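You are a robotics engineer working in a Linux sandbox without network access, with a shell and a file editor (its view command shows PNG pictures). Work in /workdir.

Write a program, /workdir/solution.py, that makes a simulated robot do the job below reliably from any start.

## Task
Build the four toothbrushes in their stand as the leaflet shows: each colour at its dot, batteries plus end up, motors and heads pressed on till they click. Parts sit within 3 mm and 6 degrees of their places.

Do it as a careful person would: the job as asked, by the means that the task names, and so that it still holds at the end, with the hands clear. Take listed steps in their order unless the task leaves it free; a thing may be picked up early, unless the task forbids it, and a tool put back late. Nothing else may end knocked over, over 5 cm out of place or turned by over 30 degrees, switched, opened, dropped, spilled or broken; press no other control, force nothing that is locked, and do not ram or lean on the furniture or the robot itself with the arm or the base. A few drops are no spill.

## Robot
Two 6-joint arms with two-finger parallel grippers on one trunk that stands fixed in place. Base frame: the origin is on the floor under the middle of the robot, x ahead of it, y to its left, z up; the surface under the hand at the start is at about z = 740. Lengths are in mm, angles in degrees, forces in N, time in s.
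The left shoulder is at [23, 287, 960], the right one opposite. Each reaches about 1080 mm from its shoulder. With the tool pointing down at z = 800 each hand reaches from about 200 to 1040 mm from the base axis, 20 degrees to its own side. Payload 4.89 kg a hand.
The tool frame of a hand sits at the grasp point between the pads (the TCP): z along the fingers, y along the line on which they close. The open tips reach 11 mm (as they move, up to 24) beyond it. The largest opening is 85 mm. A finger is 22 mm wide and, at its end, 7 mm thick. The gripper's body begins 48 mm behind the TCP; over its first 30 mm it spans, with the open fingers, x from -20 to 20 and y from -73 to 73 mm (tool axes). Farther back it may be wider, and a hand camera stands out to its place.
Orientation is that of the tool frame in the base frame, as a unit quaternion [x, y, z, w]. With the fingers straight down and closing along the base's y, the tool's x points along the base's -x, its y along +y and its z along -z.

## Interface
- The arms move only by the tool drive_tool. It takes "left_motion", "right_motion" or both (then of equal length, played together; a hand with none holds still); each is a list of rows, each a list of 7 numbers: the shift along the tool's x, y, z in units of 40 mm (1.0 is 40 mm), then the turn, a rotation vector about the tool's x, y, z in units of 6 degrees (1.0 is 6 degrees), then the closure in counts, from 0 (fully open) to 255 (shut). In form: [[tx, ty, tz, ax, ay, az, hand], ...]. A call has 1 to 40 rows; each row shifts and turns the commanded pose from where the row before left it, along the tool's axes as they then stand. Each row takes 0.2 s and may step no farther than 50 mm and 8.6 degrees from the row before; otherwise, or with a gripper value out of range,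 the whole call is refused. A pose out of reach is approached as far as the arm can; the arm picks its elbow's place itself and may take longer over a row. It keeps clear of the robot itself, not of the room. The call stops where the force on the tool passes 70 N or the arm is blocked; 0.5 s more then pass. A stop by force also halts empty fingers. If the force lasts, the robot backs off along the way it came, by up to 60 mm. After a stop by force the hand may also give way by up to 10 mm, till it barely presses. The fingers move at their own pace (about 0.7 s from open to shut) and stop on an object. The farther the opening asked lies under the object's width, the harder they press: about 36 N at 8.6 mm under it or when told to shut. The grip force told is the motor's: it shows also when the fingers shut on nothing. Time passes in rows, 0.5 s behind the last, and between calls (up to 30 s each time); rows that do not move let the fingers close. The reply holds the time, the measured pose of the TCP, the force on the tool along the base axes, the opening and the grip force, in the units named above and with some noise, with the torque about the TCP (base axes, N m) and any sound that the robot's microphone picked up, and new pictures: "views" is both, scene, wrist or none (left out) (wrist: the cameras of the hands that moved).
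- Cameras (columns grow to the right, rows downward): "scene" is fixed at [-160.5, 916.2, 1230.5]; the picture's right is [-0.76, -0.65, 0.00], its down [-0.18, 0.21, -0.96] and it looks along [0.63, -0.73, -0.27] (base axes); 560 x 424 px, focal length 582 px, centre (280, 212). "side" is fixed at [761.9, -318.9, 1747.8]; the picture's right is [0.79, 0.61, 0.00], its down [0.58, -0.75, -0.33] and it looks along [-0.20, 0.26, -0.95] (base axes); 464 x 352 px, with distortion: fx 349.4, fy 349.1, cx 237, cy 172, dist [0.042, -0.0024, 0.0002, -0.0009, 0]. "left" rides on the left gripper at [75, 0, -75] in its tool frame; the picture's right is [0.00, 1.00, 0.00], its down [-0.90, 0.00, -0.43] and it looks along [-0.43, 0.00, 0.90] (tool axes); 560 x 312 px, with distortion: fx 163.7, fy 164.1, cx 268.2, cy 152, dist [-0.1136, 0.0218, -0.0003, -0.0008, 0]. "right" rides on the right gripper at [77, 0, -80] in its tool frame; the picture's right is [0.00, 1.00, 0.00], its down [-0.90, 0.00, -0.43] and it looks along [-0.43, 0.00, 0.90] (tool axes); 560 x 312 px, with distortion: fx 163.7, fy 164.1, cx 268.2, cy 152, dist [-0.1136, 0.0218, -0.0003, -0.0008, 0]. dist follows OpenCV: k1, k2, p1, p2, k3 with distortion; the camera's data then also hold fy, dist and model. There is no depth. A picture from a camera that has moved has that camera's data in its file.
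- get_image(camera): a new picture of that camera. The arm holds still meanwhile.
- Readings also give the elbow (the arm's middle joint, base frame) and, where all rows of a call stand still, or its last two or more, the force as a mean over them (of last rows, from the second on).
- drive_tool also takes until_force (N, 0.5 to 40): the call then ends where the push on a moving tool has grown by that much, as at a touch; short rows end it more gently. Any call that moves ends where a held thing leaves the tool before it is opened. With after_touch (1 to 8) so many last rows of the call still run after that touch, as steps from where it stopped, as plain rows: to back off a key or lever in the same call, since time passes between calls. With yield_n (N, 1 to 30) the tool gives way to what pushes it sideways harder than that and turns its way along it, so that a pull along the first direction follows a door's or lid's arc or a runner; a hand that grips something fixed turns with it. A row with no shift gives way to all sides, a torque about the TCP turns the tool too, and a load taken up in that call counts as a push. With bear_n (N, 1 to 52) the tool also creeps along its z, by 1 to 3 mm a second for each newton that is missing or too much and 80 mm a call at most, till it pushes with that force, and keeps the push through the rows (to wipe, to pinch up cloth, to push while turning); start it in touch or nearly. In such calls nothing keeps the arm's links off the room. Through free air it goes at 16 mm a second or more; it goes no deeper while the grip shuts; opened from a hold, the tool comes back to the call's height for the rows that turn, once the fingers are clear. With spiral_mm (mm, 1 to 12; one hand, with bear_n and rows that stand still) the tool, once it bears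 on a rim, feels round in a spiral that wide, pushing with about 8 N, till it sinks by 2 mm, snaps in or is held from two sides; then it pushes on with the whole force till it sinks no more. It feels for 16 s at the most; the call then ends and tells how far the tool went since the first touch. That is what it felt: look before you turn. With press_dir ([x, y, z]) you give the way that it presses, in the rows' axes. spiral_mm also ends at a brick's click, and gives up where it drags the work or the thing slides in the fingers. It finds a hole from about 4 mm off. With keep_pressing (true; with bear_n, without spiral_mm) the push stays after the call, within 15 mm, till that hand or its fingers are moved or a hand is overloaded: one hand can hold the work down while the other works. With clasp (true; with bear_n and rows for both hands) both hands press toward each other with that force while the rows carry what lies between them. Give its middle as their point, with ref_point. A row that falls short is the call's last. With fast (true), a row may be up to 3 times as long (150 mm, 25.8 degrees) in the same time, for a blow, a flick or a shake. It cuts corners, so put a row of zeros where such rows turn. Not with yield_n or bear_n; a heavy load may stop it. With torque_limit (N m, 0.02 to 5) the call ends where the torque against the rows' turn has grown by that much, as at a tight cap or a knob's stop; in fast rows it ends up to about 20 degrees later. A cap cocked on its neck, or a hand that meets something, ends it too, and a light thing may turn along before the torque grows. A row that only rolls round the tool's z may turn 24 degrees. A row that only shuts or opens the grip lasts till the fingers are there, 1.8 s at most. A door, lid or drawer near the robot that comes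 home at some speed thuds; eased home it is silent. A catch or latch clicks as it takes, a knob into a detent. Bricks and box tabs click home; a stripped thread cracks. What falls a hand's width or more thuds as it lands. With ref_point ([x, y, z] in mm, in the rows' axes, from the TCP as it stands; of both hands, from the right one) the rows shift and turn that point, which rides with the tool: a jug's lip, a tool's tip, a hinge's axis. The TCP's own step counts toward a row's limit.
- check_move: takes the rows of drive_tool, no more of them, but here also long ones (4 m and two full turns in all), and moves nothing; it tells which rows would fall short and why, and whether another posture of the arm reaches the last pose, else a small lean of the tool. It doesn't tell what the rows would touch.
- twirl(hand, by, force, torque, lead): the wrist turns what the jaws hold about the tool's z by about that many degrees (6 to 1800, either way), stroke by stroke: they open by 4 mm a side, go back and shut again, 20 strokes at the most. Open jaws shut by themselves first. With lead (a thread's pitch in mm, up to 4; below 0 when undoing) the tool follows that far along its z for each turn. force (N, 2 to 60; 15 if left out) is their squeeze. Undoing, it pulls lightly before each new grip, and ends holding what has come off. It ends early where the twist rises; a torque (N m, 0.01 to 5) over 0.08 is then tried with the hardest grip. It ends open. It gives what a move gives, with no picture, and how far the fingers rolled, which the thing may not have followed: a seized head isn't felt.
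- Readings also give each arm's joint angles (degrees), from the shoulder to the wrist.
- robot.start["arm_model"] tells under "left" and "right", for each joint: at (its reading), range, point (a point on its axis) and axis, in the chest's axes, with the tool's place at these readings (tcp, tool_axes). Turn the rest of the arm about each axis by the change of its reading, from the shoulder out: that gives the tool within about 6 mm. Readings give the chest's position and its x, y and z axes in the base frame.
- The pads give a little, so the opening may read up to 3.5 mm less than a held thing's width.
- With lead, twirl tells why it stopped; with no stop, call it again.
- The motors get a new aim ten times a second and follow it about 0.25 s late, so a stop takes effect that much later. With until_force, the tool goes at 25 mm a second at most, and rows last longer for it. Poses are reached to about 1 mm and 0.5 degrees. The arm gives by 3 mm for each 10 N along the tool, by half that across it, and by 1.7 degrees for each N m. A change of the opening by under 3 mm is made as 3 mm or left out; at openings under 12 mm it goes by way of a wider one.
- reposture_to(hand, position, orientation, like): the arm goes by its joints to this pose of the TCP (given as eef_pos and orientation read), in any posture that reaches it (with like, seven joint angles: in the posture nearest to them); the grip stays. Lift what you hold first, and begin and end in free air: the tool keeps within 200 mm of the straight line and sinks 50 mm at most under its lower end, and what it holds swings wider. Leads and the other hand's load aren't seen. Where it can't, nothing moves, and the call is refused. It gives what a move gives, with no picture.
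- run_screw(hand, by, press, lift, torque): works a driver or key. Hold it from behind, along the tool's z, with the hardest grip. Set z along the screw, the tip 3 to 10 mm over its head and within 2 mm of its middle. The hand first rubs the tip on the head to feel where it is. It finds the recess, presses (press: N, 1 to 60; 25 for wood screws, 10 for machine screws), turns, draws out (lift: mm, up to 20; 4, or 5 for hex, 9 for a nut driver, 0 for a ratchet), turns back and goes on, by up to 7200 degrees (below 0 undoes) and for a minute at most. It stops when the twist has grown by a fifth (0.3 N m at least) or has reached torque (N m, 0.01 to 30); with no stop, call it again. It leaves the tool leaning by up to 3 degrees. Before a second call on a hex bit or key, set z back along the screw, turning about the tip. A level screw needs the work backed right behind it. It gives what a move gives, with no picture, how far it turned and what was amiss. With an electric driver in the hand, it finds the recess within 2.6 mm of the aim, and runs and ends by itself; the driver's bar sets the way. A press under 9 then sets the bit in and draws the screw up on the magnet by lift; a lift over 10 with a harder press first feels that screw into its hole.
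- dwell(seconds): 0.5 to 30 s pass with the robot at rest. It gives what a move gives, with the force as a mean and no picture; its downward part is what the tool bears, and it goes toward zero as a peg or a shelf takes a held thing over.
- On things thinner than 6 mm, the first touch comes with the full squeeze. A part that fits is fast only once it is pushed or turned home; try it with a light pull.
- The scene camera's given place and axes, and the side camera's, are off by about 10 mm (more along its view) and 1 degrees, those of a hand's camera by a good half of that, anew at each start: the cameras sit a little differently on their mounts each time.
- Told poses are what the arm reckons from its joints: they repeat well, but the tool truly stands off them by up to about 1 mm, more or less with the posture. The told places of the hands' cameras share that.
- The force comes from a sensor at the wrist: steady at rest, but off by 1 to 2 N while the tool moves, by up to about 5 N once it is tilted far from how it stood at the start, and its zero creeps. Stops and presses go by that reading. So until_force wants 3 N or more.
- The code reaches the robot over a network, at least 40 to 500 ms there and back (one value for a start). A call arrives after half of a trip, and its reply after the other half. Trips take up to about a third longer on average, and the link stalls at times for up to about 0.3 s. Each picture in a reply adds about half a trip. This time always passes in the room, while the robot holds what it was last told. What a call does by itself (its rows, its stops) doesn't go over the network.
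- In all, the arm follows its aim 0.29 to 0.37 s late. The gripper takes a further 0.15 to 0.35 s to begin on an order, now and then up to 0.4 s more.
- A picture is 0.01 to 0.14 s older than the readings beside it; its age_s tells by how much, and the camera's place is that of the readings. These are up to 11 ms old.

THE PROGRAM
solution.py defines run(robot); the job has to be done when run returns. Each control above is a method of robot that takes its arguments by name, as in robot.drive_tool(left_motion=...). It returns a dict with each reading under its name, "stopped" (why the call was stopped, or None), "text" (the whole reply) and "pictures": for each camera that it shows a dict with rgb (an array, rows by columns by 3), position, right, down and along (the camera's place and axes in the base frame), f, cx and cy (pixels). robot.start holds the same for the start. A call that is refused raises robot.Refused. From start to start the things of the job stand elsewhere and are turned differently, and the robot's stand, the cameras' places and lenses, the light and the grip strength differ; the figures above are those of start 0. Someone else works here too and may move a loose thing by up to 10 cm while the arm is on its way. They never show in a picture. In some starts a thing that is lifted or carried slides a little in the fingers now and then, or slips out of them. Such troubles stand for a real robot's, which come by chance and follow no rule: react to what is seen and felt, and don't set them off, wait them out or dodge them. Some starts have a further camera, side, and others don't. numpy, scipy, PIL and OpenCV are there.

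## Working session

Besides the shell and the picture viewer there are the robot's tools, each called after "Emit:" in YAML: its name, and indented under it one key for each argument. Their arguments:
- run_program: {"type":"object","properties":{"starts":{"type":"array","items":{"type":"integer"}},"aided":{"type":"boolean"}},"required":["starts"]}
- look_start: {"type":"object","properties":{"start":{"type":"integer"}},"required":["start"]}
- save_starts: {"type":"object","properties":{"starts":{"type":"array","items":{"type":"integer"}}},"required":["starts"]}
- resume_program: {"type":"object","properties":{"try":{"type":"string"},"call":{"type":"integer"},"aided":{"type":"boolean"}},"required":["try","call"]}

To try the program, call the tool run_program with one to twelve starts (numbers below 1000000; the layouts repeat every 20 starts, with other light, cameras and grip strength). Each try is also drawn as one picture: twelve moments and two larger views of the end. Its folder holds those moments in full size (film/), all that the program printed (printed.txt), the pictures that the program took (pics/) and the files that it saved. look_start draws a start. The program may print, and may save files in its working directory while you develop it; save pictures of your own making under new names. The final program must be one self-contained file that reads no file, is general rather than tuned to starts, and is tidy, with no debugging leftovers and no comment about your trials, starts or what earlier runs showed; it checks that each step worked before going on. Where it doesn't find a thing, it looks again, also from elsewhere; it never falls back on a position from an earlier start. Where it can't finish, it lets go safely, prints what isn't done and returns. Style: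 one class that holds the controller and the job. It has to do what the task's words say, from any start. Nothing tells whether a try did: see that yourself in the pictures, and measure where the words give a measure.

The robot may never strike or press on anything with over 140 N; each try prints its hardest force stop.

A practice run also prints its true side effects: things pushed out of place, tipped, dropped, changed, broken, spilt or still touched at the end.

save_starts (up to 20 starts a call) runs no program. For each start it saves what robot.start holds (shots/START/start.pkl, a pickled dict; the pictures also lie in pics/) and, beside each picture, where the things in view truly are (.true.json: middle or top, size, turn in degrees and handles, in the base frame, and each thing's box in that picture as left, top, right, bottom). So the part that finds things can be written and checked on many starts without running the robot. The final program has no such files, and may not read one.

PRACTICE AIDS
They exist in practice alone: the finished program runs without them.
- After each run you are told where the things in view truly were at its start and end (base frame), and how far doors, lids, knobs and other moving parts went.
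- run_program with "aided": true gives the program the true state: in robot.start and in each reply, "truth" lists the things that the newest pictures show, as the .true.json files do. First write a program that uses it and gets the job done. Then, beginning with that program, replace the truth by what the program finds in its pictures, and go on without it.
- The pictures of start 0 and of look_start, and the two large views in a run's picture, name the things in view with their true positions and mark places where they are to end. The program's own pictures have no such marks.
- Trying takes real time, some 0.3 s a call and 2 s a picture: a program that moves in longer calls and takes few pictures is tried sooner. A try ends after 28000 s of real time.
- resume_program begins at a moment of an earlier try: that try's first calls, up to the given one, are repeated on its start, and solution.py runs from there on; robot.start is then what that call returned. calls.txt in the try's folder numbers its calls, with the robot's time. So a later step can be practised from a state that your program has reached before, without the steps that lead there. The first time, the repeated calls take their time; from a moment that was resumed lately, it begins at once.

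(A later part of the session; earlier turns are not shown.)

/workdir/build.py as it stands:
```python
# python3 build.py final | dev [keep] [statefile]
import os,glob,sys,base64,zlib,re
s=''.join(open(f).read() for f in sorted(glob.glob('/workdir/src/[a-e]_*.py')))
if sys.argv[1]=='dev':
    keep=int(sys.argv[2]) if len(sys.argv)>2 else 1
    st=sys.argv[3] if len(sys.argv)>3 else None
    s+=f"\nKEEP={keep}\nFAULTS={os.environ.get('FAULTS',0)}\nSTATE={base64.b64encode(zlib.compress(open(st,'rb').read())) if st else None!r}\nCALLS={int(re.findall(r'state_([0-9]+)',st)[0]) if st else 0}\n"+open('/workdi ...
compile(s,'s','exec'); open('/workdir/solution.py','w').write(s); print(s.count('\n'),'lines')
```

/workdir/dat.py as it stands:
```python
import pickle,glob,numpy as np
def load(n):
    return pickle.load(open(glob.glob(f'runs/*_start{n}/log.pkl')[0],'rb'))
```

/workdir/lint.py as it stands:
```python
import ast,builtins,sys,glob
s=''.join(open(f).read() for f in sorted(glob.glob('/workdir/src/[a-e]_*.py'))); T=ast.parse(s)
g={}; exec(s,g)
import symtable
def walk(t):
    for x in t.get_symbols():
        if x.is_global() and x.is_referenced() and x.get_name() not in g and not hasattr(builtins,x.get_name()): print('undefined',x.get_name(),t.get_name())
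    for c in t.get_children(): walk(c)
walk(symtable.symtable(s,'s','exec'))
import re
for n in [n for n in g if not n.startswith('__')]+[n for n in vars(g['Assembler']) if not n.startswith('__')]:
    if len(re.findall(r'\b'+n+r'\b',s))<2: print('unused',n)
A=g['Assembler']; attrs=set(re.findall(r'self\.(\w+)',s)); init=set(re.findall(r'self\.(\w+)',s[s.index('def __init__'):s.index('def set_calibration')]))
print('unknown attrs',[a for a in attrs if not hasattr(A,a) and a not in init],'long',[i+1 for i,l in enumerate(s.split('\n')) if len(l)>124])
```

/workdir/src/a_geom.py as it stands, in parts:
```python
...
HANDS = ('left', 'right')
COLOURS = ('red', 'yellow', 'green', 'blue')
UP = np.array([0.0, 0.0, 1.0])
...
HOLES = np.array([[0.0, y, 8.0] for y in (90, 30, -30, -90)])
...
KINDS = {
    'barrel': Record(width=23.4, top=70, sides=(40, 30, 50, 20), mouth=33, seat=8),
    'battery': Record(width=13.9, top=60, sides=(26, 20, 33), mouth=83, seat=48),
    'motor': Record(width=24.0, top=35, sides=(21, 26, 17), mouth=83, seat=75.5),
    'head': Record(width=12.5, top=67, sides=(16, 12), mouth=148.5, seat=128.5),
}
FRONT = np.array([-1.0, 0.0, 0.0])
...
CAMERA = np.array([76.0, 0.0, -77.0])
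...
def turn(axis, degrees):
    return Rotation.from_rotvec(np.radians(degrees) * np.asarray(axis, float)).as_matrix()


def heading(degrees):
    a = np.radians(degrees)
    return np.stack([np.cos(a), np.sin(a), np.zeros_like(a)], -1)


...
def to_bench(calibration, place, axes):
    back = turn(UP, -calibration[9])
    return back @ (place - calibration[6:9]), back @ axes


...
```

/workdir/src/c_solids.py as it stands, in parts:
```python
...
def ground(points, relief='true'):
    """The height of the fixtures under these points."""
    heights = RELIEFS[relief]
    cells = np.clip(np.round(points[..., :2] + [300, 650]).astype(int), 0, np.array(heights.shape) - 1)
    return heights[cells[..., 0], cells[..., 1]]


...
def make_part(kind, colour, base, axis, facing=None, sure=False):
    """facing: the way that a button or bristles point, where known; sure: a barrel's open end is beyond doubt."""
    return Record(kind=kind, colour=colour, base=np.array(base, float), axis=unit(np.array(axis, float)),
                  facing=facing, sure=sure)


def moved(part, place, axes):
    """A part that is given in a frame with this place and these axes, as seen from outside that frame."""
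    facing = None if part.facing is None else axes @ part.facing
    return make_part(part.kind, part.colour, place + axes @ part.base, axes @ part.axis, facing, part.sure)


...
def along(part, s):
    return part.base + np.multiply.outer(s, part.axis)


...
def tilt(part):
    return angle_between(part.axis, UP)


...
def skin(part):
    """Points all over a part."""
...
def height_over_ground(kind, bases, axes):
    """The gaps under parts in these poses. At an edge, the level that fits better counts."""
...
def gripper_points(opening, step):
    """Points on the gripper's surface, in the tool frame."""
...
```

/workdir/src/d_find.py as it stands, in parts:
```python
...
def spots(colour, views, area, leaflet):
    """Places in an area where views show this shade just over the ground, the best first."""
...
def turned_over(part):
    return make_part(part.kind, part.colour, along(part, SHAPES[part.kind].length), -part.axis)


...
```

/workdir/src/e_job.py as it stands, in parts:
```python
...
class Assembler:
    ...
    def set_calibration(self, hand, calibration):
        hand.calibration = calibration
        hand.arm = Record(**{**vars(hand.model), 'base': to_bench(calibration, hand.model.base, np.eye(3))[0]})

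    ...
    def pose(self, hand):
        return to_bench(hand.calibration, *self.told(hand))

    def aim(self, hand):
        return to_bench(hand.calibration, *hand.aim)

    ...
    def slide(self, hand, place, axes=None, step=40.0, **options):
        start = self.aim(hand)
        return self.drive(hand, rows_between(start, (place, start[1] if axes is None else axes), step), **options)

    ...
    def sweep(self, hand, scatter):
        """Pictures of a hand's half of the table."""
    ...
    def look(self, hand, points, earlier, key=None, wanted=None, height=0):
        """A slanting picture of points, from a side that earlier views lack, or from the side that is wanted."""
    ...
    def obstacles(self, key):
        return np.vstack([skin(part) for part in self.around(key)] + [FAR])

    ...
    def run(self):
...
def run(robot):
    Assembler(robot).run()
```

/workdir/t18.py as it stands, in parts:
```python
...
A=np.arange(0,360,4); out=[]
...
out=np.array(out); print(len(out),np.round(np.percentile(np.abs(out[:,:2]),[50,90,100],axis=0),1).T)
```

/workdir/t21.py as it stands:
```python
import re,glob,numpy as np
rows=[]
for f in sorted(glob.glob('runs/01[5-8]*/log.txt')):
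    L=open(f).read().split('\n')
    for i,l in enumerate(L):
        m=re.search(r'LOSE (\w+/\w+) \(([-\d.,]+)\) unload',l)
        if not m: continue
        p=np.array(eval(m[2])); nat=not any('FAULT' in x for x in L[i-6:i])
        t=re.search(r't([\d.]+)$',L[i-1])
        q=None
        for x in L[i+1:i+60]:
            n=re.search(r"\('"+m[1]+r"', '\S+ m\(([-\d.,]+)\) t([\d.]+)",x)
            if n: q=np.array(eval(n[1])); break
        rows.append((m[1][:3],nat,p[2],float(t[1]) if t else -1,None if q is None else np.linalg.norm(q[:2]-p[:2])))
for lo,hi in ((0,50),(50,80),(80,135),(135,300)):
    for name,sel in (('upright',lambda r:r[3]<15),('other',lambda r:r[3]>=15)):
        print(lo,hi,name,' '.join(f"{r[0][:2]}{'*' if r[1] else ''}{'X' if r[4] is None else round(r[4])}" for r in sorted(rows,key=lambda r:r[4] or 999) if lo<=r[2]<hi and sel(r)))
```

```bash
cd /workdir && cat > t_plan.py <<'EOF'
# offline: planner + routes on a kinematic stub.  SRC=dir python3 t_plan.py 100 101
import time,glob,sys,pickle,os
exec(''.join(open(f).read() for f in sorted(glob.glob(os.environ.get('SRC','src')+'/[a-e]_*.py'))))
from dat import *
cals=pickle.load(open('cals.pkl','rb'))
class Stub:
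    class Refused(Exception): pass
    def __init__(s,start): s.start=start; s.r=dict(start); s.rows=0; s.P={h:(np.array(start[h+'_eef_pos']),Rotation.from_quat(start[h+'_orientation']).as_matrix()) for h in HANDS}; s.A=None; s.H=[]; s.G=[]
    def drive_tool(s,**k):
        h='left' if 'left_motion' in k else 'right'; p,R=s.P[h]; assert len(k[h+'_motion'])<=40
        hand=s.A.hands[h=='right']; cru=sys._getframe(3).f_code.co_name=='cruise'
        for r in k[h+'_motion']:
            assert np.linalg.norm(r[:3])*40<=50 and np.linalg.norm(r[3:6])*6<=8.6,r
            for _ in range(2):
                p=p+R@turn(r[3:6],-3*_)@np.array(r[:3])*20; R=R@turn(r[3:6],3)
                if hand.load and cru:
                    pl,ax=to_bench(hand.calibration,p,R); L=skin(moved(hand.load,pl,ax)); pts=np.vstack([L[::3],pl+gripper_points(24,14)@ax.T]); O=s.A.obstacles(None)[::2]
                    s.G.append(min(cdist(pts,O).min(),(pts[:,2]-ground(pts)).min())); s.H.append((L[:,2].min(),L[:,0].mean()))
            s.rows+=1
        s.rows+=3; s.P[h]=(p,R); s.r[h+'_eef_pos']=p; s.r[h+'_orientation']=Rotation.from_matrix(R).as_quat(); s.r['stopped']=None
        return s.r
class Dry(Assembler):
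    def width(s,h): return KINDS[s.cur[0]].width if hasattr(s,'cur') else 85
    def take(s,key,plan): s.cur=key; s.takes+=1; super().take(key,plan)
    def shoot(s,h):
        p,R=s.pose(h); s.pics+=1; return Record(p=p+R@CAMERA)
    def read(s,v): return v
    def get_bearings(s):
        for h in s.hands: s.set_calibration(h,cals[s.n][h.name]); s.sweep(h,0)
        s.leaflet,parts=pickle.load(open(f'v/parts{s.n}.pkl','rb')); s.holes=dict(zip(COLOURS,HOLES)); k=0
        for p in parts:
            if p.bad: continue
            p.sure=True; p.facing=None
            if p.kind=='barrel' and tilt(p)>45 and p.axis[0]<0: p=turned_over(p)
            if p.kind=='battery': s.parts['battery',COLOURS[k]]=p; k+=1
            else: s.parts[p.kind,p.colour]=p
        for key in product(KINDS,COLOURS):
            if key not in s.parts: s.parts[key]=make_part(key[0],key[1],(124,322,-12) if key[0]=='barrel' else (10,398,-12),UP)
    def examine(s,key,hand):
        p=s.parts[key]; V=[]
        g=height_over_ground(p.kind,p.base[None],p.axis[None])[0]
        if g<-5 and key not in s.done: p.base[2]-=g
        for _ in range(2): V.append(s.look(hand,along(p,np.linspace(5,45,5)),V,key))
        if tilt(p)<5:
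            p.axis=UP.copy()
            if p.facing is None and p.kind in('motor','head'): p.facing=FRONT if p.kind=='head' else heading(s.rng.uniform(0,360))
    def plan(s,key,fit):
        P=super().plan(key,fit); p=s.parts[key]
        if sys._getframe(1).f_code.co_name=='ease': return P
        if P.goal is None: s.out+=f' [{key[0][:3]}{key[1][0]} NONE]'; return P
        if P.goal.spot is not None: s.spots.append(int(P.goal.spot[0]))
        if P.merit<-3.5: s.out+=f' [{key[0][:3]}{key[1][0]} m{P.merit:.1f}]'
        return P
    def press(s,h,key,low): s.done.add(key); s.slide(h,*(lambda p,R:(np.r_[p[:2],low+3.5],R))(*s.aim(h)))
behind=lambda v,p:v
has_moved=lambda p,v:False
_print=print
for n in map(int,sys.argv[1:]):
    t=time.time(); R=Stub(load(n)['start']); A=R.A=Dry(R); A.n=n; A.out=''; A.pics=A.takes=0; A.spots=[]
    def print(x): A.out+='' if x.startswith('All') else ' '+x
    A.run(); H=np.array(R.H); _print(n,A.out[:200],f'| sim {R.rows*.2:.0f} takes {A.takes} cpu {time.time()-t:.0f} h{np.percentile(H[:,0],[25,50,75]).round()} gap {min(R.G):.0f} spots {dict(Counter(A.spots))}',flush=True)
EOF
(SRC=bak/src_018 python3 t_plan.py 100 101 102 > a.txt 2>&1 &) ; python3 t_plan.py 100 101 102; sleep 5; cat a.txt
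```

```text
100  | sim 912 takes 22 cpu 31 h[ 70. 110. 118.] gap 29 spots {-90: 2, -110: 4}
101  | sim 967 takes 24 cpu 28 h[ 51.  90. 118.] gap 23 spots {-90: 1, -110: 7}
102  [motg m-9.6] | sim 972 takes 24 cpu 42 h[ 51.  86. 118.] gap 24 spots {-90: 2, -110: 5, -130: 1}
100  | sim 898 takes 22 cpu 25 h[ 85. 100. 113.] gap 25 spots {-100: 2, -120: 4}
101  | sim 961 takes 24 cpu 21 h[ 85.  91. 108.] gap 25 spots {-120: 7, -140: 1}
102  [motg m-9.6] | sim 983 takes 24 cpu 31 h[ 85.  91. 111.] gap 25 spots {-100: 2, -140: 1, -120: 5}
```

```bash
cd /workdir && (python3 t_plan.py 103 104 105 106 107 108 109 110 111 > a.txt 2>&1 &) ; python3 t_plan.py 112 113 114 115 116 117 118 119 > b.txt 2>&1; sleep 45; cat a.txt b.txt | cut -c1-190
```

```text
103  | sim 937 takes 23 cpu 34 h[ 46.  81. 118.] gap 26 spots {-110: 7}
104  [motg m-5.9] | sim 877 takes 22 cpu 34 h[ 47.  94. 118.] gap 27 spots {-110: 5, 70: 1}
105  | sim 901 takes 21 cpu 27 h[ 61. 104. 119.] gap 29 spots {-90: 1, -110: 4}
106  | sim 798 takes 19 cpu 18 h[ 68. 110. 140.] gap 24 spots {-110: 3}
107  | sim 943 takes 23 cpu 29 h[ 50.  93. 118.] gap 24 spots {-110: 6, 70: 1}
108  [motr m-9.4] | sim 1041 takes 25 cpu 44 h[ 47. 101. 118.] gap 30 spots {-110: 10}
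109  [motb m-6.3] | sim 799 takes 19 cpu 24 h[ 68. 106. 121.] gap 27 spots {-110: 3}
110  [motr m-3.8] [motb m-8.0] [motb m-7.4] | sim 805 takes 19 cpu 28 h[ 79. 117. 143.] gap 24 spots {-110: 4}
111  [moty m-5.2] [motr m-5.7] | sim 877 takes 21 cpu 30 h[ 68. 118. 141.] gap 28 spots {-110: 4, -130: 1}
112  | sim 916 takes 21 cpu 23 h[ 68. 110. 131.] gap 31 spots {-110: 5}
113  [batb m-4.3] [motr m-3.7] | sim 996 takes 25 cpu 37 h[ 51.  83. 118.] gap 26 spots {-90: 3, -110: 6}
114  | sim 883 takes 21 cpu 31 h[ 59. 110. 128.] gap 25 spots {-110: 6}
115  [motr m-4.5] [motg m-4.8] | sim 998 takes 25 cpu 41 h[ 51.  74. 118.] gap 27 spots {-90: 2, -50: 2, -110: 5}
116  [motr m-5.9] | sim 903 takes 23 cpu 26 h[ 48.  80. 118.] gap 26 spots {-110: 7}
117  [motb m-3.7] [motr m-6.4] | sim 969 takes 23 cpu 34 h[ 52.  94. 118.] gap 26 spots {-110: 7}
118  | sim 821 takes 19 cpu 17 h[ 68. 111. 118.] gap 25 spots {-110: 3}
119  [bary m-7.7] | sim 905 takes 22 cpu 27 h[ 53.  92. 118.] gap 26 spots {-110: 6}
```

```bash
cd /workdir && python3 build.py dev 2 && python3 lint.py | tail -1
```

```text
1937 lines
unknown attrs [] long []
```

Emit:
run_program:
  starts: [512,513,514,515,516,517,518,519,501,502,505,509]
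  aided: false

```text
start 512: the program ran to its end; ended at 1200 s after 613 calls; force stops 0; side effects: none; picture: runs/019_start512/film.png
truly, at the start (base frame, mm): toothbrush barrel middle [692.0, 187.0, 789.0], turned 34.0 degrees; toothbrush battery middle [786.0, 275.0, 765.0], turned -63.0 degrees; toothbrush barrel middle [792.0, 193.0, 789.0], turned -114.0 degrees; toothbrush battery middle [603.0, 289.0, 765.0], turned 128.0 degrees; toothbrush barrel middle [790.0, 0.0, 789.0], turned 178.0 degrees; toothbrush battery middle [561.0, -136.0, 777.0], turned -24.0 degrees; toothbrush barrel middle [699.0, 126.0, 789.0], turned -35.0 degrees; toothbrush battery middle [566.0, -38.0, 777.0], turned -151.0 degrees; red banded motor middle [683.0, -338.0, 764.0], turned 11.0 degrees; brush head middle [609.0, -405.0, 790.0], turned -90.0 degrees; yellow banded motor middle [727.0, -465.0, 755.0], turned -113.0 degrees; brush head middle [609.0, -255.0, 790.0], turned -90.0 degrees; green banded motor middle [796.0, -257.0, 764.0], turned 113.0 degrees; brush head middle [609.0, -355.0, 790.0], turned -90.0 degrees; blue banded motor middle [850.0, -333.0, 753.0], turned -110.0 degrees; brush head middle [609.0, -305.0, 790.0], turned -90.0 degrees
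truly, at the end (base frame, mm): toothbrush barrel middle [719.0, 0.0, 797.0], turned 66.0 degrees; toothbrush battery middle [719.0, 0.0, 799.0], turned -67.0 degrees; toothbrush barrel middle [720.0, -60.0, 797.0], turned -108.0 degrees; toothbrush battery middle [720.0, -61.0, 799.0], turned 132.0 degrees; toothbrush barrel middle [720.0, -120.0, 797.0], turned -170.0 degrees; toothbrush battery middle [720.0, -181.0, 799.0], turned -39.0 degrees; toothbrush barrel middle [720.0, -181.0, 797.0], turned -61.0 degrees; toothbrush battery middle [719.0, -120.0, 799.0], turned 175.0 degrees; red banded motor middle [719.0, 0.0, 864.0], turned -89.0 degrees; brush head middle [718.0, 0.0, 918.0], turned -90.0 degrees; yellow banded motor middle [720.0, -60.0, 864.0], turned -90.0 degrees; brush head middle [718.0, -61.0, 918.0], turned -91.0 degrees; green banded motor middle [720.0, -120.0, 864.0], turned -91.0 degrees; brush head middle [718.0, -120.0, 918.0], turned -91.0 degrees; blue banded motor middle [720.0, -181.0, 864.0], turned -89.0 degrees; brush head middle [718.0, -181.0, 918.0], turned -91.0 degrees
Setback: the yellow head has moved.
All four toothbrushes are built.
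calls 613 pics 132 sim 1200 real 1499 cpu 50 mem 229

start 513: the program ran to its end; ended at 1524 s after 703 calls; force stops 0; side effects: none; picture: runs/019_start513/film.png
truly, at the start (base frame, mm): toothbrush barrel middle [814.0, 37.0, 752.0], turned 86.0 degrees; toothbrush battery middle [790.0, 331.0, 747.0], turned 138.0 degrees; toothbrush barrel middle [660.0, 170.0, 789.0], turned -20.0 degrees; toothbrush battery middle [611.0, 120.0, 777.0], turned -158.0 degrees; toothbrush barrel middle [765.0, 200.0, 789.0], turned 75.0 degrees; toothbrush battery middle [543.0, -42.0, 777.0], turned 142.0 degrees; toothbrush barrel middle [795.0, 129.0, 777.0], turned -124.0 degrees; toothbrush battery middle [520.0, -169.0, 777.0], turned -119.0 degrees; red banded motor middle [736.0, -241.0, 764.0], turned 149.0 degrees; brush head middle [559.0, -355.0, 790.0], turned -90.0 degrees; yellow banded motor middle [732.0, -424.0, 752.0], turned -51.0 degrees; brush head middle [559.0, -205.0, 790.0], turned -90.0 degrees; green banded motor middle [790.0, -198.0, 753.0], turned 68.0 degrees; brush head middle [559.0, -305.0, 790.0], turned -90.0 degrees; blue banded motor middle [787.0, -295.0, 753.0], turned -122.0 degrees; brush head middle [559.0, -255.0, 790.0], turned -90.0 degrees
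truly, at the end (base frame, mm): toothbrush barrel middle [669.0, 49.0, 797.0], turned -59.0 degrees; toothbrush battery middle [670.0, -71.0, 799.0], turned 76.0 degrees; toothbrush barrel middle [670.0, -11.0, 797.0], turned -5.0 degrees; toothbrush battery middle [670.0, -131.0, 799.0], turned -180.0 degrees; toothbrush barrel middle [670.0, -71.0, 797.0], turned 77.0 degrees; toothbrush battery middle [669.0, 49.0, 799.0], turned 165.0 degrees; toothbrush barrel middle [670.0, -130.0, 797.0], turned -107.0 degrees; toothbrush battery middle [670.0, -10.0, 799.0], turned -78.0 degrees; red banded motor middle [669.0, 49.0, 864.0], turned -91.0 degrees; brush head middle [667.0, 49.0, 918.0], turned -90.0 degrees; yellow banded motor middle [670.0, -11.0, 864.0], turned -91.0 degrees; brush head middle [668.0, -11.0, 918.0], turned -90.0 degrees; green banded motor middle [670.0, -71.0, 864.0], turned -92.0 degrees; brush head middle [668.0, -71.0, 918.0], turned -91.0 degrees; blue banded motor middle [670.0, -130.0, 864.0], turned -88.0 degrees; brush head middle [668.0, -130.0, 918.0], turned -90.0 degrees
All four toothbrushes are built.
calls 703 pics 154 sim 1524 real 1891 cpu 82 mem 229

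start 514: the program ran to its end; ended at 1271 s after 636 calls; force stops 0; side effects: none; picture: runs/019_start514/film.png
truly, at the start (base frame, mm): toothbrush barrel middle [744.0, 288.0, 777.0], turned 158.0 degrees; toothbrush battery middle [515.0, 520.0, 765.0], turned -49.0 degrees; toothbrush barrel middle [718.0, 222.0, 789.0], turned 34.0 degrees; toothbrush battery middle [646.0, 478.0, 765.0], turned -166.0 degrees; toothbrush barrel middle [598.0, 315.0, 789.0], turned 123.0 degrees; toothbrush battery middle [515.0, 246.0, 777.0], turned -148.0 degrees; toothbrush barrel middle [688.0, 309.0, 789.0], turned -135.0 degrees; toothbrush battery middle [508.0, 26.0, 777.0], turned 140.0 degrees; red banded motor middle [703.0, -76.0, 764.0], turned 7.0 degrees; brush head middle [509.0, -205.0, 790.0], turned -90.0 degrees; yellow banded motor middle [671.0, -286.0, 752.0], turned 56.0 degrees; brush head middle [509.0, -55.0, 790.0], turned -90.0 degrees; green banded motor middle [577.0, -44.0, 764.0], turned 40.0 degrees; brush head middle [509.0, -155.0, 790.0], turned -90.0 degrees; blue banded motor middle [696.0, -128.0, 764.0], turned 41.0 degrees; brush head middle [509.0, -105.0, 790.0], turned -90.0 degrees
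truly, at the end (base frame, mm): toothbrush barrel middle [619.0, 201.0, 797.0], turned 143.0 degrees; toothbrush battery middle [620.0, 80.0, 799.0], turned -86.0 degrees; toothbrush barrel middle [620.0, 140.0, 797.0], turned 52.0 degrees; toothbrush battery middle [620.0, 20.0, 799.0], turned 176.0 degrees; toothbrush barrel middle [620.0, 80.0, 797.0], turned 123.0 degrees; toothbrush battery middle [619.0, 139.0, 799.0], turned -165.0 degrees; toothbrush barrel middle [620.0, 20.0, 797.0], turned -135.0 degrees; toothbrush battery middle [619.0, 201.0, 799.0], turned 169.0 degrees; red banded motor middle [619.0, 201.0, 864.0], turned -92.0 degrees; brush head middle [617.0, 201.0, 918.0], turned -91.0 degrees; yellow banded motor middle [620.0, 140.0, 864.0], turned -89.0 degrees; brush head middle [618.0, 140.0, 918.0], turned -92.0 degrees; green banded motor middle [620.0, 80.0, 864.0], turned -92.0 degrees; brush head middle [618.0, 80.0, 918.0], turned -91.0 degrees; blue banded motor middle [620.0, 20.0, 864.0], turned -90.0 degrees; brush head middle [618.0, 20.0, 918.0], turned -90.0 degrees
Setback: the barrel does not go home.
All four toothbrushes are built.
calls 636 pics 134 sim 1271 real 1644 cpu 71 mem 229

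start 515: the program ran to its end; ended at 1608 s after 670 calls; force stops 0; side effects: none; picture: runs/019_start515/film.png
truly, at the start (base frame, mm): toothbrush barrel middle [742.0, 98.0, 789.0], turned -113.0 degrees; toothbrush battery middle [493.0, 306.0, 777.0], turned 116.0 degrees; toothbrush barrel middle [811.0, 287.0, 752.0], turned 87.0 degrees; toothbrush battery middle [488.0, 118.0, 777.0], turned -100.0 degrees; toothbrush barrel middle [821.0, 191.0, 752.0], turned 91.0 degrees; toothbrush battery middle [569.0, -13.0, 777.0], turned 91.0 degrees; toothbrush barrel middle [634.0, 190.0, 789.0], turned 165.0 degrees; toothbrush battery middle [529.0, 216.0, 777.0], turned 14.0 degrees; red banded motor middle [731.0, -170.0, 764.0], turned 175.0 degrees; brush head middle [559.0, -305.0, 790.0], turned -90.0 degrees; yellow banded motor middle [717.0, -359.0, 753.0], turned 19.0 degrees; brush head middle [559.0, -155.0, 790.0], turned -90.0 degrees; green banded motor middle [618.0, -144.0, 764.0], turned 74.0 degrees; brush head middle [559.0, -255.0, 790.0], turned -90.0 degrees; blue banded motor middle [799.0, -289.0, 752.0], turned 0.0 degrees; brush head middle [559.0, -205.0, 790.0], turned -90.0 degrees
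truly, at the end (base frame, mm): toothbrush barrel middle [669.0, 99.0, 797.0], turned -99.0 degrees; toothbrush battery middle [669.0, -80.0, 799.0], turned 120.0 degrees; toothbrush barrel middle [669.0, 40.0, 797.0], turned 73.0 degrees; toothbrush battery middle [670.0, -20.0, 799.0], turned -83.0 degrees; toothbrush barrel middle [670.0, -20.0, 797.0], turned 71.0 degrees; toothbrush battery middle [669.0, 40.0, 799.0], turned 118.0 degrees; toothbrush barrel middle [669.0, -81.0, 797.0], turned -178.0 degrees; toothbrush battery middle [670.0, 99.0, 799.0], turned 29.0 degrees; red banded motor middle [669.0, 99.0, 864.0], turned -89.0 degrees; brush head middle [668.0, 99.0, 918.0], turned -90.0 degrees; yellow banded motor middle [669.0, 40.0, 864.0], turned -90.0 degrees; brush head middle [668.0, 40.0, 918.0], turned -91.0 degrees; green banded motor middle [670.0, -20.0, 864.0], turned -91.0 degrees; brush head middle [668.0, -20.0, 918.0], turned -90.0 degrees; blue banded motor middle [669.0, -81.0, 864.0], turned -87.0 degrees; brush head middle [667.0, -81.0, 918.0], turned -90.0 degrees
All four toothbrushes are built.
calls 670 pics 141 sim 1608 real 1998 cpu 125 mem 232

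start 516: the program ran to its end; ended at 1878 s after 844 calls; force stops 0; side effects: none; picture: runs/019_start516/film.png
truly, at the start (base frame, mm): toothbrush barrel middle [856.0, -98.0, 789.0], turned 37.0 degrees; toothbrush battery middle [544.0, 174.0, 747.0], turned 90.0 degrees; toothbrush barrel middle [846.0, -18.0, 789.0], turned 113.0 degrees; toothbrush battery middle [642.0, -116.0, 777.0], turned -67.0 degrees; toothbrush barrel middle [861.0, -199.0, 789.0], turned -105.0 degrees; toothbrush battery middle [592.0, 81.0, 777.0], turned -26.0 degrees; toothbrush barrel middle [885.0, 148.0, 778.0], turned -12.0 degrees; toothbrush battery middle [724.0, 172.0, 777.0], turned 163.0 degrees; red banded motor middle [763.0, -307.0, 764.0], turned 61.0 degrees; brush head middle [659.0, -405.0, 790.0], turned -90.0 degrees; yellow banded motor middle [850.0, -471.0, 752.0], turned -79.0 degrees; brush head middle [659.0, -255.0, 790.0], turned -90.0 degrees; green banded motor middle [853.0, -279.0, 764.0], turned -68.0 degrees; brush head middle [659.0, -355.0, 790.0], turned -90.0 degrees; blue banded motor middle [762.0, -370.0, 766.0], turned 139.0 degrees; brush head middle [659.0, -305.0, 790.0], turned -90.0 degrees
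truly, at the end (base frame, mm): toothbrush barrel middle [769.0, 0.0, 797.0], turned 22.0 degrees; toothbrush battery middle [769.0, 0.0, 799.0], turned -131.0 degrees; toothbrush barrel middle [769.0, -60.0, 797.0], turned 98.0 degrees; toothbrush battery middle [770.0, -180.0, 799.0], turned -81.0 degrees; toothbrush barrel middle [769.0, -120.0, 797.0], turned -108.0 degrees; toothbrush battery middle [769.0, -120.0, 799.0], turned -63.0 degrees; toothbrush barrel middle [770.0, -179.0, 797.0], turned -12.0 degrees; toothbrush battery middle [769.0, -60.0, 799.0], turned 146.0 degrees; red banded motor middle [769.0, 0.0, 864.0], turned -90.0 degrees; brush head middle [768.0, 0.0, 918.0], turned -91.0 degrees; yellow banded motor middle [769.0, -60.0, 864.0], turned -90.0 degrees; brush head middle [767.0, -60.0, 918.0], turned -90.0 degrees; green banded motor middle [769.0, -120.0, 864.0], turned -93.0 degrees; brush head middle [613.0, -91.0, 759.0], turned 71.0 degrees; blue banded motor middle [770.0, -179.0, 864.0], turned -91.0 degrees; brush head middle [768.0, -179.0, 918.0], turned -90.0 degrees
Setback: the green head is not where it was.
Setback: the head has slipped.
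Setback: the green head is not to be found.
Setback: the green head is not to be found.
Setback: the green head is not to be found.
Setback: the green head is not to be found.
Not fitted: green head.
calls 844 pics 213 sim 1877 real 2280 cpu 76 mem 224

start 517: the program ran to its end; ended at 1450 s after 648 calls; force stops 0; side effects: none; picture: runs/019_start517/film.png
truly, at the start (base frame, mm): toothbrush barrel middle [723.0, 19.0, 752.0], turned 93.0 degrees; toothbrush battery middle [419.0, 369.0, 777.0], turned 123.0 degrees; toothbrush barrel middle [640.0, 244.0, 789.0], turned 84.0 degrees; toothbrush battery middle [671.0, 436.0, 765.0], turned -87.0 degrees; toothbrush barrel middle [652.0, 83.0, 789.0], turned 133.0 degrees; toothbrush battery middle [489.0, 245.0, 777.0], turned -136.0 degrees; toothbrush barrel middle [695.0, 105.0, 777.0], turned 98.0 degrees; toothbrush battery middle [491.0, -34.0, 777.0], turned -138.0 degrees; red banded motor middle [692.0, -141.0, 752.0], turned -95.0 degrees; brush head middle [459.0, -255.0, 790.0], turned -90.0 degrees; yellow banded motor middle [690.0, -277.0, 753.0], turned 42.0 degrees; brush head middle [459.0, -105.0, 790.0], turned -90.0 degrees; green banded motor middle [540.0, -103.0, 764.0], turned -23.0 degrees; brush head middle [459.0, -205.0, 790.0], turned -90.0 degrees; blue banded motor middle [750.0, -199.0, 752.0], turned 28.0 degrees; brush head middle [459.0, -155.0, 790.0], turned -90.0 degrees
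truly, at the end (base frame, mm): toothbrush barrel middle [569.0, 150.0, 797.0], turned 124.0 degrees; toothbrush battery middle [570.0, 150.0, 799.0], turned 105.0 degrees; toothbrush barrel middle [569.0, 90.0, 797.0], turned 84.0 degrees; toothbrush battery middle [568.0, 90.0, 799.0], turned -105.0 degrees; toothbrush barrel middle [569.0, 30.0, 797.0], turned 147.0 degrees; toothbrush battery middle [570.0, -31.0, 799.0], turned -134.0 degrees; toothbrush barrel middle [570.0, -30.0, 797.0], turned 99.0 degrees; toothbrush battery middle [569.0, 30.0, 799.0], turned -110.0 degrees; red banded motor middle [569.0, 150.0, 864.0], turned -93.0 degrees; brush head middle [568.0, 150.0, 918.0], turned -90.0 degrees; yellow banded motor middle [569.0, 90.0, 864.0], turned -91.0 degrees; brush head middle [567.0, 90.0, 918.0], turned -91.0 degrees; green banded motor middle [569.0, 30.0, 864.0], turned -90.0 degrees; brush head middle [568.0, 30.0, 918.0], turned -91.0 degrees; blue banded motor middle [570.0, -30.0, 864.0], turned -90.0 degrees; brush head middle [568.0, -30.0, 918.0], turned -90.0 degrees
Setback: something is in the way of the fingers.
All four toothbrushes are built.
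calls 648 pics 141 sim 1450 real 1811 cpu 78 mem 231

start 518: the program ran to its end; ended at 1114 s after 565 calls; force stops 0; side effects: none; picture: runs/019_start518/film.png
truly, at the start (base frame, mm): toothbrush barrel middle [750.0, 283.0, 789.0], turned -91.0 degrees; toothbrush battery middle [486.0, 128.0, 777.0], turned 137.0 degrees; toothbrush barrel middle [790.0, 143.0, 777.0], turned -173.0 degrees; toothbrush battery middle [580.0, 414.0, 765.0], turned 119.0 degrees; toothbrush barrel middle [737.0, 216.0, 789.0], turned 106.0 degrees; toothbrush battery middle [596.0, 245.0, 777.0], turned -63.0 degrees; toothbrush barrel middle [656.0, 196.0, 789.0], turned 17.0 degrees; toothbrush battery middle [472.0, 328.0, 777.0], turned -74.0 degrees; red banded motor middle [788.0, -218.0, 753.0], turned -64.0 degrees; brush head middle [559.0, -305.0, 790.0], turned -90.0 degrees; yellow banded motor middle [715.0, -455.0, 752.0], turned 59.0 degrees; brush head middle [559.0, -155.0, 790.0], turned -90.0 degrees; green banded motor middle [696.0, -155.0, 794.0], turned -90.0 degrees; brush head middle [559.0, -255.0, 790.0], turned -90.0 degrees; blue banded motor middle [765.0, -280.0, 764.0], turned -30.0 degrees; brush head middle [559.0, -205.0, 790.0], turned -90.0 degrees
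truly, at the end (base frame, mm): toothbrush barrel middle [670.0, 99.0, 797.0], turned -89.0 degrees; toothbrush battery middle [669.0, -19.0, 799.0], turned 153.0 degrees; toothbrush barrel middle [670.0, 39.0, 797.0], turned -155.0 degrees; toothbrush barrel middle [670.0, -20.0, 797.0], turned 106.0 degrees; toothbrush battery middle [670.0, 99.0, 799.0], turned -62.0 degrees; toothbrush barrel middle [670.0, -81.0, 797.0], turned 32.0 degrees; toothbrush battery middle [670.0, -81.0, 799.0], turned -78.0 degrees; red banded motor middle [670.0, 99.0, 864.0], turned -90.0 degrees; brush head middle [668.0, 99.0, 918.0], turned -90.0 degrees; yellow banded motor middle [670.0, 39.0, 864.0], turned -91.0 degrees; brush head middle [668.0, 39.0, 918.0], turned -91.0 degrees; green banded motor middle [670.0, -20.0, 864.0], turned -88.0 degrees; brush head middle [668.0, -20.0, 918.0], turned -91.0 degrees; blue banded motor middle [670.0, -81.0, 864.0], turned -88.0 degrees; brush head middle [668.0, -81.0, 918.0], turned -91.0 degrees
All four toothbrushes are built.
calls 565 pics 124 sim 1114 real 1449 cpu 48 mem 230

start 519: the program ran to its end; ended at 1223 s after 626 calls; force stops 0; side effects: none; picture: runs/019_start519/film.png
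truly, at the start (base frame, mm): toothbrush barrel middle [787.0, 88.0, 777.0], turned -58.0 degrees; toothbrush battery middle [578.0, -111.0, 777.0], turned 144.0 degrees; toothbrush barrel middle [828.0, 224.0, 752.0], turned -88.0 degrees; toothbrush battery middle [653.0, 318.0, 765.0], turned 107.0 degrees; toothbrush barrel middle [792.0, -206.0, 777.0], turned -58.0 degrees; toothbrush battery middle [516.0, 213.0, 777.0], turned 109.0 degrees; toothbrush barrel middle [745.0, 144.0, 789.0], turned 79.0 degrees; toothbrush battery middle [607.0, 309.0, 765.0], turned -178.0 degrees; red banded motor middle [748.0, -296.0, 764.0], turned 151.0 degrees; brush head middle [559.0, -405.0, 790.0], turned -90.0 degrees; yellow banded motor middle [730.0, -492.0, 752.0], turned 138.0 degrees; brush head middle [559.0, -255.0, 790.0], turned -90.0 degrees; green banded motor middle [626.0, -262.0, 764.0], turned 0.0 degrees; brush head middle [559.0, -355.0, 790.0], turned -90.0 degrees; blue banded motor middle [804.0, -360.0, 752.0], turned 28.0 degrees; brush head middle [559.0, -305.0, 790.0], turned -90.0 degrees
truly, at the end (base frame, mm): toothbrush barrel middle [670.0, 0.0, 797.0], turned -42.0 degrees; toothbrush battery middle [669.0, 0.0, 799.0], turned 130.0 degrees; toothbrush barrel middle [669.0, -61.0, 797.0], turned 132.0 degrees; toothbrush battery middle [670.0, -180.0, 799.0], turned 107.0 degrees; toothbrush barrel middle [670.0, -120.0, 797.0], turned -58.0 degrees; toothbrush battery middle [669.0, -61.0, 799.0], turned 63.0 degrees; toothbrush barrel middle [670.0, -180.0, 797.0], turned 49.0 degrees; toothbrush battery middle [670.0, -120.0, 799.0], turned -178.0 degrees; red banded motor middle [670.0, 0.0, 864.0], turned -90.0 degrees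; brush head middle [668.0, 0.0, 919.0], turned -90.0 degrees; yellow banded motor middle [669.0, -61.0, 864.0], turned -90.0 degrees; brush head middle [667.0, -61.0, 918.0], turned -90.0 degrees; green banded motor middle [670.0, -120.0, 864.0], turned -91.0 degrees; brush head middle [668.0, -120.0, 918.0], turned -90.0 degrees; blue banded motor middle [670.0, -180.0, 864.0], turned -90.0 degrees; brush head middle [668.0, -180.0, 918.0], turned -91.0 degrees
All four toothbrushes are built.
calls 626 pics 135 sim 1223 real 1569 cpu 57 mem 229

start 501: the program ran to its end; ended at 1408 s after 697 calls; force stops 0; side effects: none; picture: runs/019_start501/film.png
truly, at the start (base frame, mm): toothbrush barrel middle [836.0, 135.0, 777.0], turned 167.0 degrees; toothbrush battery middle [574.0, 305.0, 777.0], turned 121.0 degrees; toothbrush barrel middle [866.0, 328.0, 752.0], turned 88.0 degrees; toothbrush battery middle [533.0, 179.0, 777.0], turned 91.0 degrees; toothbrush barrel middle [783.0, 216.0, 789.0], turned 164.0 degrees; toothbrush battery middle [478.0, 90.0, 747.0], turned -88.0 degrees; toothbrush barrel middle [677.0, 338.0, 789.0], turned 82.0 degrees; toothbrush battery middle [538.0, 367.0, 777.0], turned -161.0 degrees; red banded motor middle [695.0, -117.0, 764.0], turned -6.0 degrees; brush head middle [609.0, -205.0, 790.0], turned -90.0 degrees; yellow banded motor middle [743.0, -248.0, 760.0], turned -146.0 degrees; brush head middle [609.0, -55.0, 790.0], turned -90.0 degrees; green banded motor middle [653.0, -46.0, 764.0], turned 117.0 degrees; brush head middle [609.0, -155.0, 790.0], turned -90.0 degrees; blue banded motor middle [843.0, -151.0, 753.0], turned 75.0 degrees; brush head middle [609.0, -105.0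, 790.0], turned -90.0 degrees
truly, at the end (base frame, mm): toothbrush barrel middle [719.0, 201.0, 797.0], turned -179.0 degrees; toothbrush battery middle [720.0, 21.0, 799.0], turned 111.0 degrees; toothbrush barrel middle [719.0, 140.0, 797.0], turned -83.0 degrees; toothbrush battery middle [719.0, 80.0, 799.0], turned 100.0 degrees; toothbrush barrel middle [719.0, 80.0, 797.0], turned 164.0 degrees; toothbrush battery middle [719.0, 201.0, 799.0], turned 26.0 degrees; toothbrush barrel middle [719.0, 21.0, 797.0], turned 79.0 degrees; toothbrush battery middle [719.0, 140.0, 799.0], turned -168.0 degrees; red banded motor middle [719.0, 201.0, 864.0], turned -90.0 degrees; brush head middle [717.0, 201.0, 918.0], turned -91.0 degrees; yellow banded motor middle [719.0, 140.0, 864.0], turned -90.0 degrees; brush head middle [717.0, 140.0, 918.0], turned -92.0 degrees; green banded motor middle [719.0, 80.0, 864.0], turned -92.0 degrees; brush head middle [717.0, 80.0, 918.0], turned -91.0 degrees; blue banded motor middle [719.0, 21.0, 864.0], turned -90.0 degrees; brush head middle [718.0, 20.0, 918.0], turned -90.0 degrees
Setback: the red battery has moved.
Setback: the battery has slipped.
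All four toothbrushes are built.
calls 697 pics 150 sim 1408 real 1807 cpu 81 mem 225

start 502: the program ran to its end; ended at 1402 s after 688 calls; force stops 0; side effects: none; picture: runs/019_start502/film.png
truly, at the start (base frame, mm): toothbrush barrel middle [747.0, 245.0, 789.0], turned -178.0 degrees; toothbrush battery middle [443.0, 5.0, 747.0], turned -89.0 degrees; toothbrush barrel middle [796.0, 176.0, 777.0], turned -52.0 degrees; toothbrush battery middle [501.0, 241.0, 777.0], turned -122.0 degrees; toothbrush barrel middle [827.0, -104.0, 752.0], turned 88.0 degrees; toothbrush battery middle [608.0, 186.0, 777.0], turned -105.0 degrees; toothbrush barrel middle [737.0, 50.0, 789.0], turned -109.0 degrees; toothbrush battery middle [500.0, -85.0, 777.0], turned -124.0 degrees; red banded motor middle [731.0, -272.0, 766.0], turned -14.0 degrees; brush head middle [559.0, -355.0, 790.0], turned -90.0 degrees; yellow banded motor middle [734.0, -444.0, 752.0], turned 100.0 degrees; brush head middle [559.0, -205.0, 790.0], turned -90.0 degrees; green banded motor middle [605.0, -228.0, 764.0], turned 87.0 degrees; brush head middle [559.0, -305.0, 790.0], turned -90.0 degrees; blue banded motor middle [644.0, -330.0, 764.0], turned 90.0 degrees; brush head middle [559.0, -255.0, 790.0], turned -90.0 degrees
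truly, at the end (base frame, mm): toothbrush barrel middle [670.0, 49.0, 797.0], turned -175.0 degrees; toothbrush battery middle [669.0, -130.0, 799.0], turned -121.0 degrees; toothbrush barrel middle [669.0, -9.0, 797.0], turned -30.0 degrees; toothbrush battery middle [669.0, -9.0, 799.0], turned -113.0 degrees; toothbrush barrel middle [669.0, -70.0, 797.0], turned 131.0 degrees; toothbrush battery middle [669.0, -70.0, 799.0], turned -95.0 degrees; toothbrush barrel middle [669.0, -130.0, 797.0], turned -138.0 degrees; toothbrush battery middle [670.0, 49.0, 799.0], turned -99.0 degrees; red banded motor middle [670.0, 49.0, 864.0], turned -90.0 degrees; brush head middle [668.0, 49.0, 918.0], turned -89.0 degrees; yellow banded motor middle [669.0, -9.0, 864.0], turned -90.0 degrees; brush head middle [668.0, -9.0, 918.0], turned -90.0 degrees; green banded motor middle [669.0, -70.0, 864.0], turned -91.0 degrees; brush head middle [668.0, -70.0, 918.0], turned -90.0 degrees; blue banded motor middle [669.0, -130.0, 864.0], turned -91.0 degrees; brush head middle [667.0, -130.0, 918.0], turned -90.0 degrees
Setback: the barrel has slipped.
All four toothbrushes are built.
calls 688 pics 153 sim 1402 real 1770 cpu 84 mem 231

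start 505: the program ran to its end; ended at 1193 s after 596 calls; force stops 0; side effects: none; picture: runs/019_start505/film.png
truly, at the start (base frame, mm): toothbrush barrel middle [638.0, 283.0, 789.0], turned 143.0 degrees; toothbrush battery middle [494.0, 435.0, 777.0], turned 69.0 degrees; toothbrush barrel middle [816.0, 399.0, 752.0], turned 83.0 degrees; toothbrush battery middle [487.0, 163.0, 777.0], turned -113.0 degrees; toothbrush barrel middle [785.0, 45.0, 778.0], turned 68.0 degrees; toothbrush battery middle [496.0, 243.0, 777.0], turned -29.0 degrees; toothbrush barrel middle [824.0, 185.0, 752.0], turned 92.0 degrees; toothbrush battery middle [480.0, -24.0, 777.0], turned -51.0 degrees; red banded motor middle [783.0, -64.0, 759.0], turned 66.0 degrees; brush head middle [559.0, -205.0, 790.0], turned -90.0 degrees; yellow banded motor middle [799.0, -203.0, 753.0], turned 118.0 degrees; brush head middle [559.0, -55.0, 790.0], turned -90.0 degrees; green banded motor middle [696.0, -55.0, 794.0], turned -90.0 degrees; brush head middle [559.0, -155.0, 790.0], turned -90.0 degrees; blue banded motor middle [696.0, -155.0, 794.0], turned -90.0 degrees; brush head middle [559.0, -105.0, 790.0], turned -90.0 degrees
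truly, at the end (base frame, mm): toothbrush barrel middle [669.0, 200.0, 797.0], turned 144.0 degrees; toothbrush battery middle [670.0, 80.0, 799.0], turned 53.0 degrees; toothbrush barrel middle [670.0, 140.0, 797.0], turned 135.0 degrees; toothbrush battery middle [670.0, 140.0, 799.0], turned -99.0 degrees; toothbrush barrel middle [670.0, 80.0, 797.0], turned 83.0 degrees; toothbrush battery middle [669.0, 200.0, 799.0], turned -27.0 degrees; toothbrush barrel middle [669.0, 20.0, 797.0], turned 60.0 degrees; toothbrush battery middle [669.0, 19.0, 799.0], turned -30.0 degrees; red banded motor middle [669.0, 200.0, 864.0], turned -89.0 degrees; brush head middle [667.0, 200.0, 918.0], turned -89.0 degrees; yellow banded motor middle [670.0, 140.0, 864.0], turned -90.0 degrees; brush head middle [668.0, 140.0, 918.0], turned -90.0 degrees; green banded motor middle [670.0, 80.0, 864.0], turned -89.0 degrees; brush head middle [668.0, 80.0, 918.0], turned -90.0 degrees; blue banded motor middle [669.0, 20.0, 864.0], turned -90.0 degrees; brush head middle [667.0, 20.0, 918.0], turned -91.0 degrees
All four toothbrushes are built.
calls 596 pics 125 sim 1193 real 1513 cpu 53 mem 226

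start 509: the program ran to its end; ended at 1375 s after 647 calls; force stops 0; side effects: none; picture: runs/019_start509/film.png
truly, at the start (base frame, mm): toothbrush barrel middle [704.0, 159.0, 789.0], turned 7.0 degrees; toothbrush battery middle [624.0, 363.0, 765.0], turned 171.0 degrees; toothbrush barrel middle [693.0, 226.0, 789.0], turned -41.0 degrees; toothbrush battery middle [541.0, 214.0, 777.0], turned -54.0 degrees; toothbrush barrel middle [745.0, 154.0, 777.0], turned -104.0 degrees; toothbrush battery middle [554.0, 326.0, 765.0], turned -174.0 degrees; toothbrush barrel middle [734.0, -88.0, 777.0], turned -7.0 degrees; toothbrush battery middle [444.0, -64.0, 777.0], turned -73.0 degrees; red banded motor middle [742.0, -251.0, 753.0], turned 61.0 degrees; brush head middle [509.0, -355.0, 790.0], turned -90.0 degrees; yellow banded motor middle [697.0, -409.0, 753.0], turned -157.0 degrees; brush head middle [509.0, -205.0, 790.0], turned -90.0 degrees; green banded motor middle [646.0, -205.0, 794.0], turned -90.0 degrees; brush head middle [509.0, -305.0, 790.0], turned -90.0 degrees; blue banded motor middle [612.0, -298.0, 764.0], turned -16.0 degrees; brush head middle [509.0, -255.0, 790.0], turned -90.0 degrees
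truly, at the end (base frame, mm): toothbrush barrel middle [619.0, 50.0, 797.0], turned 22.0 degrees; toothbrush battery middle [620.0, -70.0, 799.0], turned 152.0 degrees; toothbrush barrel middle [619.0, -9.0, 797.0], turned -36.0 degrees; toothbrush battery middle [619.0, -9.0, 799.0], turned -45.0 degrees; toothbrush barrel middle [620.0, -70.0, 797.0], turned -89.0 degrees; toothbrush battery middle [619.0, 49.0, 799.0], turned -166.0 degrees; toothbrush barrel middle [619.0, -129.0, 797.0], turned -18.0 degrees; toothbrush battery middle [618.0, -129.0, 799.0], turned -99.0 degrees; red banded motor middle [619.0, 50.0, 864.0], turned -88.0 degrees; brush head middle [618.0, 50.0, 918.0], turned -91.0 degrees; yellow banded motor middle [619.0, -9.0, 864.0], turned -90.0 degrees; brush head middle [618.0, -9.0, 918.0], turned -90.0 degrees; green banded motor middle [620.0, -70.0, 864.0], turned -88.0 degrees; brush head middle [618.0, -70.0, 918.0], turned -91.0 degrees; blue banded motor middle [619.0, -129.0, 864.0], turned -87.0 degrees; brush head middle [617.0, -129.0, 918.0], turned -90.0 degrees
Setback: the motor has slipped.
All four toothbrushes are built.
calls 647 pics 144 sim 1375 real 1708 cpu 78 mem 232
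```

```bash
cd /workdir; awk '/advance head\/green/{p=1} p' runs/019_start516/log.txt | grep -v "steer\|bear\|off aim\|guarded" | grep -i "green\|slip\|LOSE\|!!\|grip 0" | cut -c1-170 | head -24; echo; grep -B9 -A7 "SETBACK" runs/019_start514/log.txt | cut -c1-140; echo; grep -B4 -A4 "SETBACK" runs/019_start517/log.txt | cut -c1-170
```

```text
[555 t1250 r1586] == advance head/green
[559 t1263 r1598]  examined head/green right [557, 559] hea:g m(-108.5,-264.4,37.8) t0.0 f-178.5 
[564 t1274 r1608]   grip 0 F(0.5,1.5,-0.6) w12.3 tcp(-109.1,-264.4,67.5)
[608 t1347 r1752]  LOSE head/green (-1.8,-31.4,166.2) examine
[608 t1347 r1752]  SETBACK the green head is not where it was
[614 t1363 r1766]  pick_out [('head/green', 'hea:g m(-37.5,-118.2,36.7) t97.1 a-89')]
[623 t1387 r1787]   grip 0 F(0.0,1.3,-1.5) w12.3 tcp(-108.4,-214.2,66.9)
[635 t1408 r1830]   !! snap None
[642 t1430 r1851] == advance head/green
[646 t1439 r1860]  examined head/green right [644, 646] hea:g m(-38.3,-118.8,37.8) t94.1 a-90 
[652 t1459 r1877]   grip 0 F(-1.3,-0.2,-1.1) w12.9 tcp(-44.3,-111.8,59.8)
[660 t1478 r1903] == advance head/green
[667 t1495 r1921]  examined head/green right [663, 665, 667] hea:g m(-113.3,-0.4,37.7) t0.0 f9.6 
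[673 t1511 r1935]   grip 0 F(-0.2,1.4,-1.3) w12.3 tcp(-113.7,-0.3,67.2)
[680 t1524 r1953] == advance head/green
[685 t1537 r1965]  examined head/green right [682, 685] hea:g m(-111.1,0.1,37.7) t0.0 f0.5 
[690 t1550 r1976]   grip 0 F(-0.1,0.7,-1.7) w12.3 tcp(-111.6,-0.7,66.8)
[697 t1562 r1992] == advance head/green
[703 t1577 r2004]  examined head/green right [699, 703] hea:g m(-111.5,0.4,37.7) t0.0 f-3.2 
[708 t1590 r2017]   grip 0 F(-0.3,1.2,-1.4) w12.9 tcp(-111.2,0.8,67.0)
[710 t1592 r2022]   !! None stopped in row 3 (right hand): the held thing left the tool; the commanded pose is now the measured one
[710 t1594 r2022]  SETBACK the head has slipped
[711 t1595 r2025]   grip 0 F(-0.2,0.6,-2.1) w0.0 foot(-111.71,0.77,107.50) t0.2
[711 t1595 r2025]  LOSE head/green (-111.7,0.9,145.3) unload

[102 t196 r283]   steer (-0.02,-0.18,-0.70)
[103 t197 r285]   steer (0.08,-0.18,-0.70)
[104 t199 r287]   steer (-0.12,0.02,-0.50)
[105 t200 r290]   steer (0.12,-0.28,-0.50)
[106 t202 r294]   guarded False F(-0.4,-0.3,0.1) w22.8 foot(-0.22,30.22,26.40) t0.2
[106 t202 r294]   entered F(-0.4,-0.3,0.1) w22.8 foot(-0.22,30.22,26.40) t0.2
[107 t204 r298]   guarded True F(0.4,-0.7,1.5) w22.8 foot(-0.08,30.12,19.10) t0.1
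[108 t207 r306]   bear 15  F(-2.2,-0.6,15.0) w22.8 foot(0.22,30.00,19.00) t0.3
[109 t208 r310]   bear 3  F(-0.4,-0.4,4.0) w22.8 foot(0.32,29.96,19.00) t0.2
[109 t208 r310]  SETBACK the barrel does not go home
[109 t208 r310]   unload False F(-0.4,-0.4,4.0) w22.8 foot(0.32,29.96,19.00) t0.2
[110 t209 r313]   grip 0 F(-0.1,-0.3,4.0) w22.8 foot(0.32,29.96,19.00) t0.2
[114 t216 r325]   guarded True F(-0.2,-0.2,1.2) w22.8 foot(-89.81,20.35,11.10) t0.3
[115 t217 r327]   grip 35 F(-0.5,-0.2,0.5) w36.0 tcp(-90.8,20.6,80.8)
[116 t219 r330] == advance barrel/blue
[120 t230 r341]   locate True d(-1.1,0.1,0.0) met0.82 like0.85 (np.float64(1.6008496284484863), None)
[120 t230 r342]  examined barrel/blue left [118, 120] bar:b m(68.9,199.0,37.5) t0.0 

[474 t1059 r1290]  plan right m-6.2 slant40 roll-0 down49 open40 gap-1.1 {'upright': True, 'spot': '(-110,0,0)', 'yaw': 0.0, 'cost': 0.0}
[476 t1067 r1297]   guarded False F(1.3,0.1,-0.3) w40.3 tcp(121.9,-196.2,65.3)
[477 t1067 r1298]   last look d(-0.1,-0.0,-0.1) met0.73 like1.91 
[478 t1071 r1303]   guarded True F(1.0,-0.2,0.4) w40.3 tcp(121.6,-197.3,23.0)
[478 t1071 r1303]  SETBACK something is in the way of the fingers
[480 t1074 r1308] == advance motor/red
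[485 t1085 r1318]   locate True d(0.1,0.2,-0.2) met0.85 like1.57 
[485 t1085 r1318]  examined motor/red right [483, 485] mot:r m(122.2,-200.8,0.2) t89.0 a-97 
[485 t1085 r1319]  plan right m-6.3 slant52 roll-0 down37 open40 gap-0.9 {'upright': True, 'spot': '(-110,0,0)', 'yaw': 90.0, 'cost': 0.0}
```

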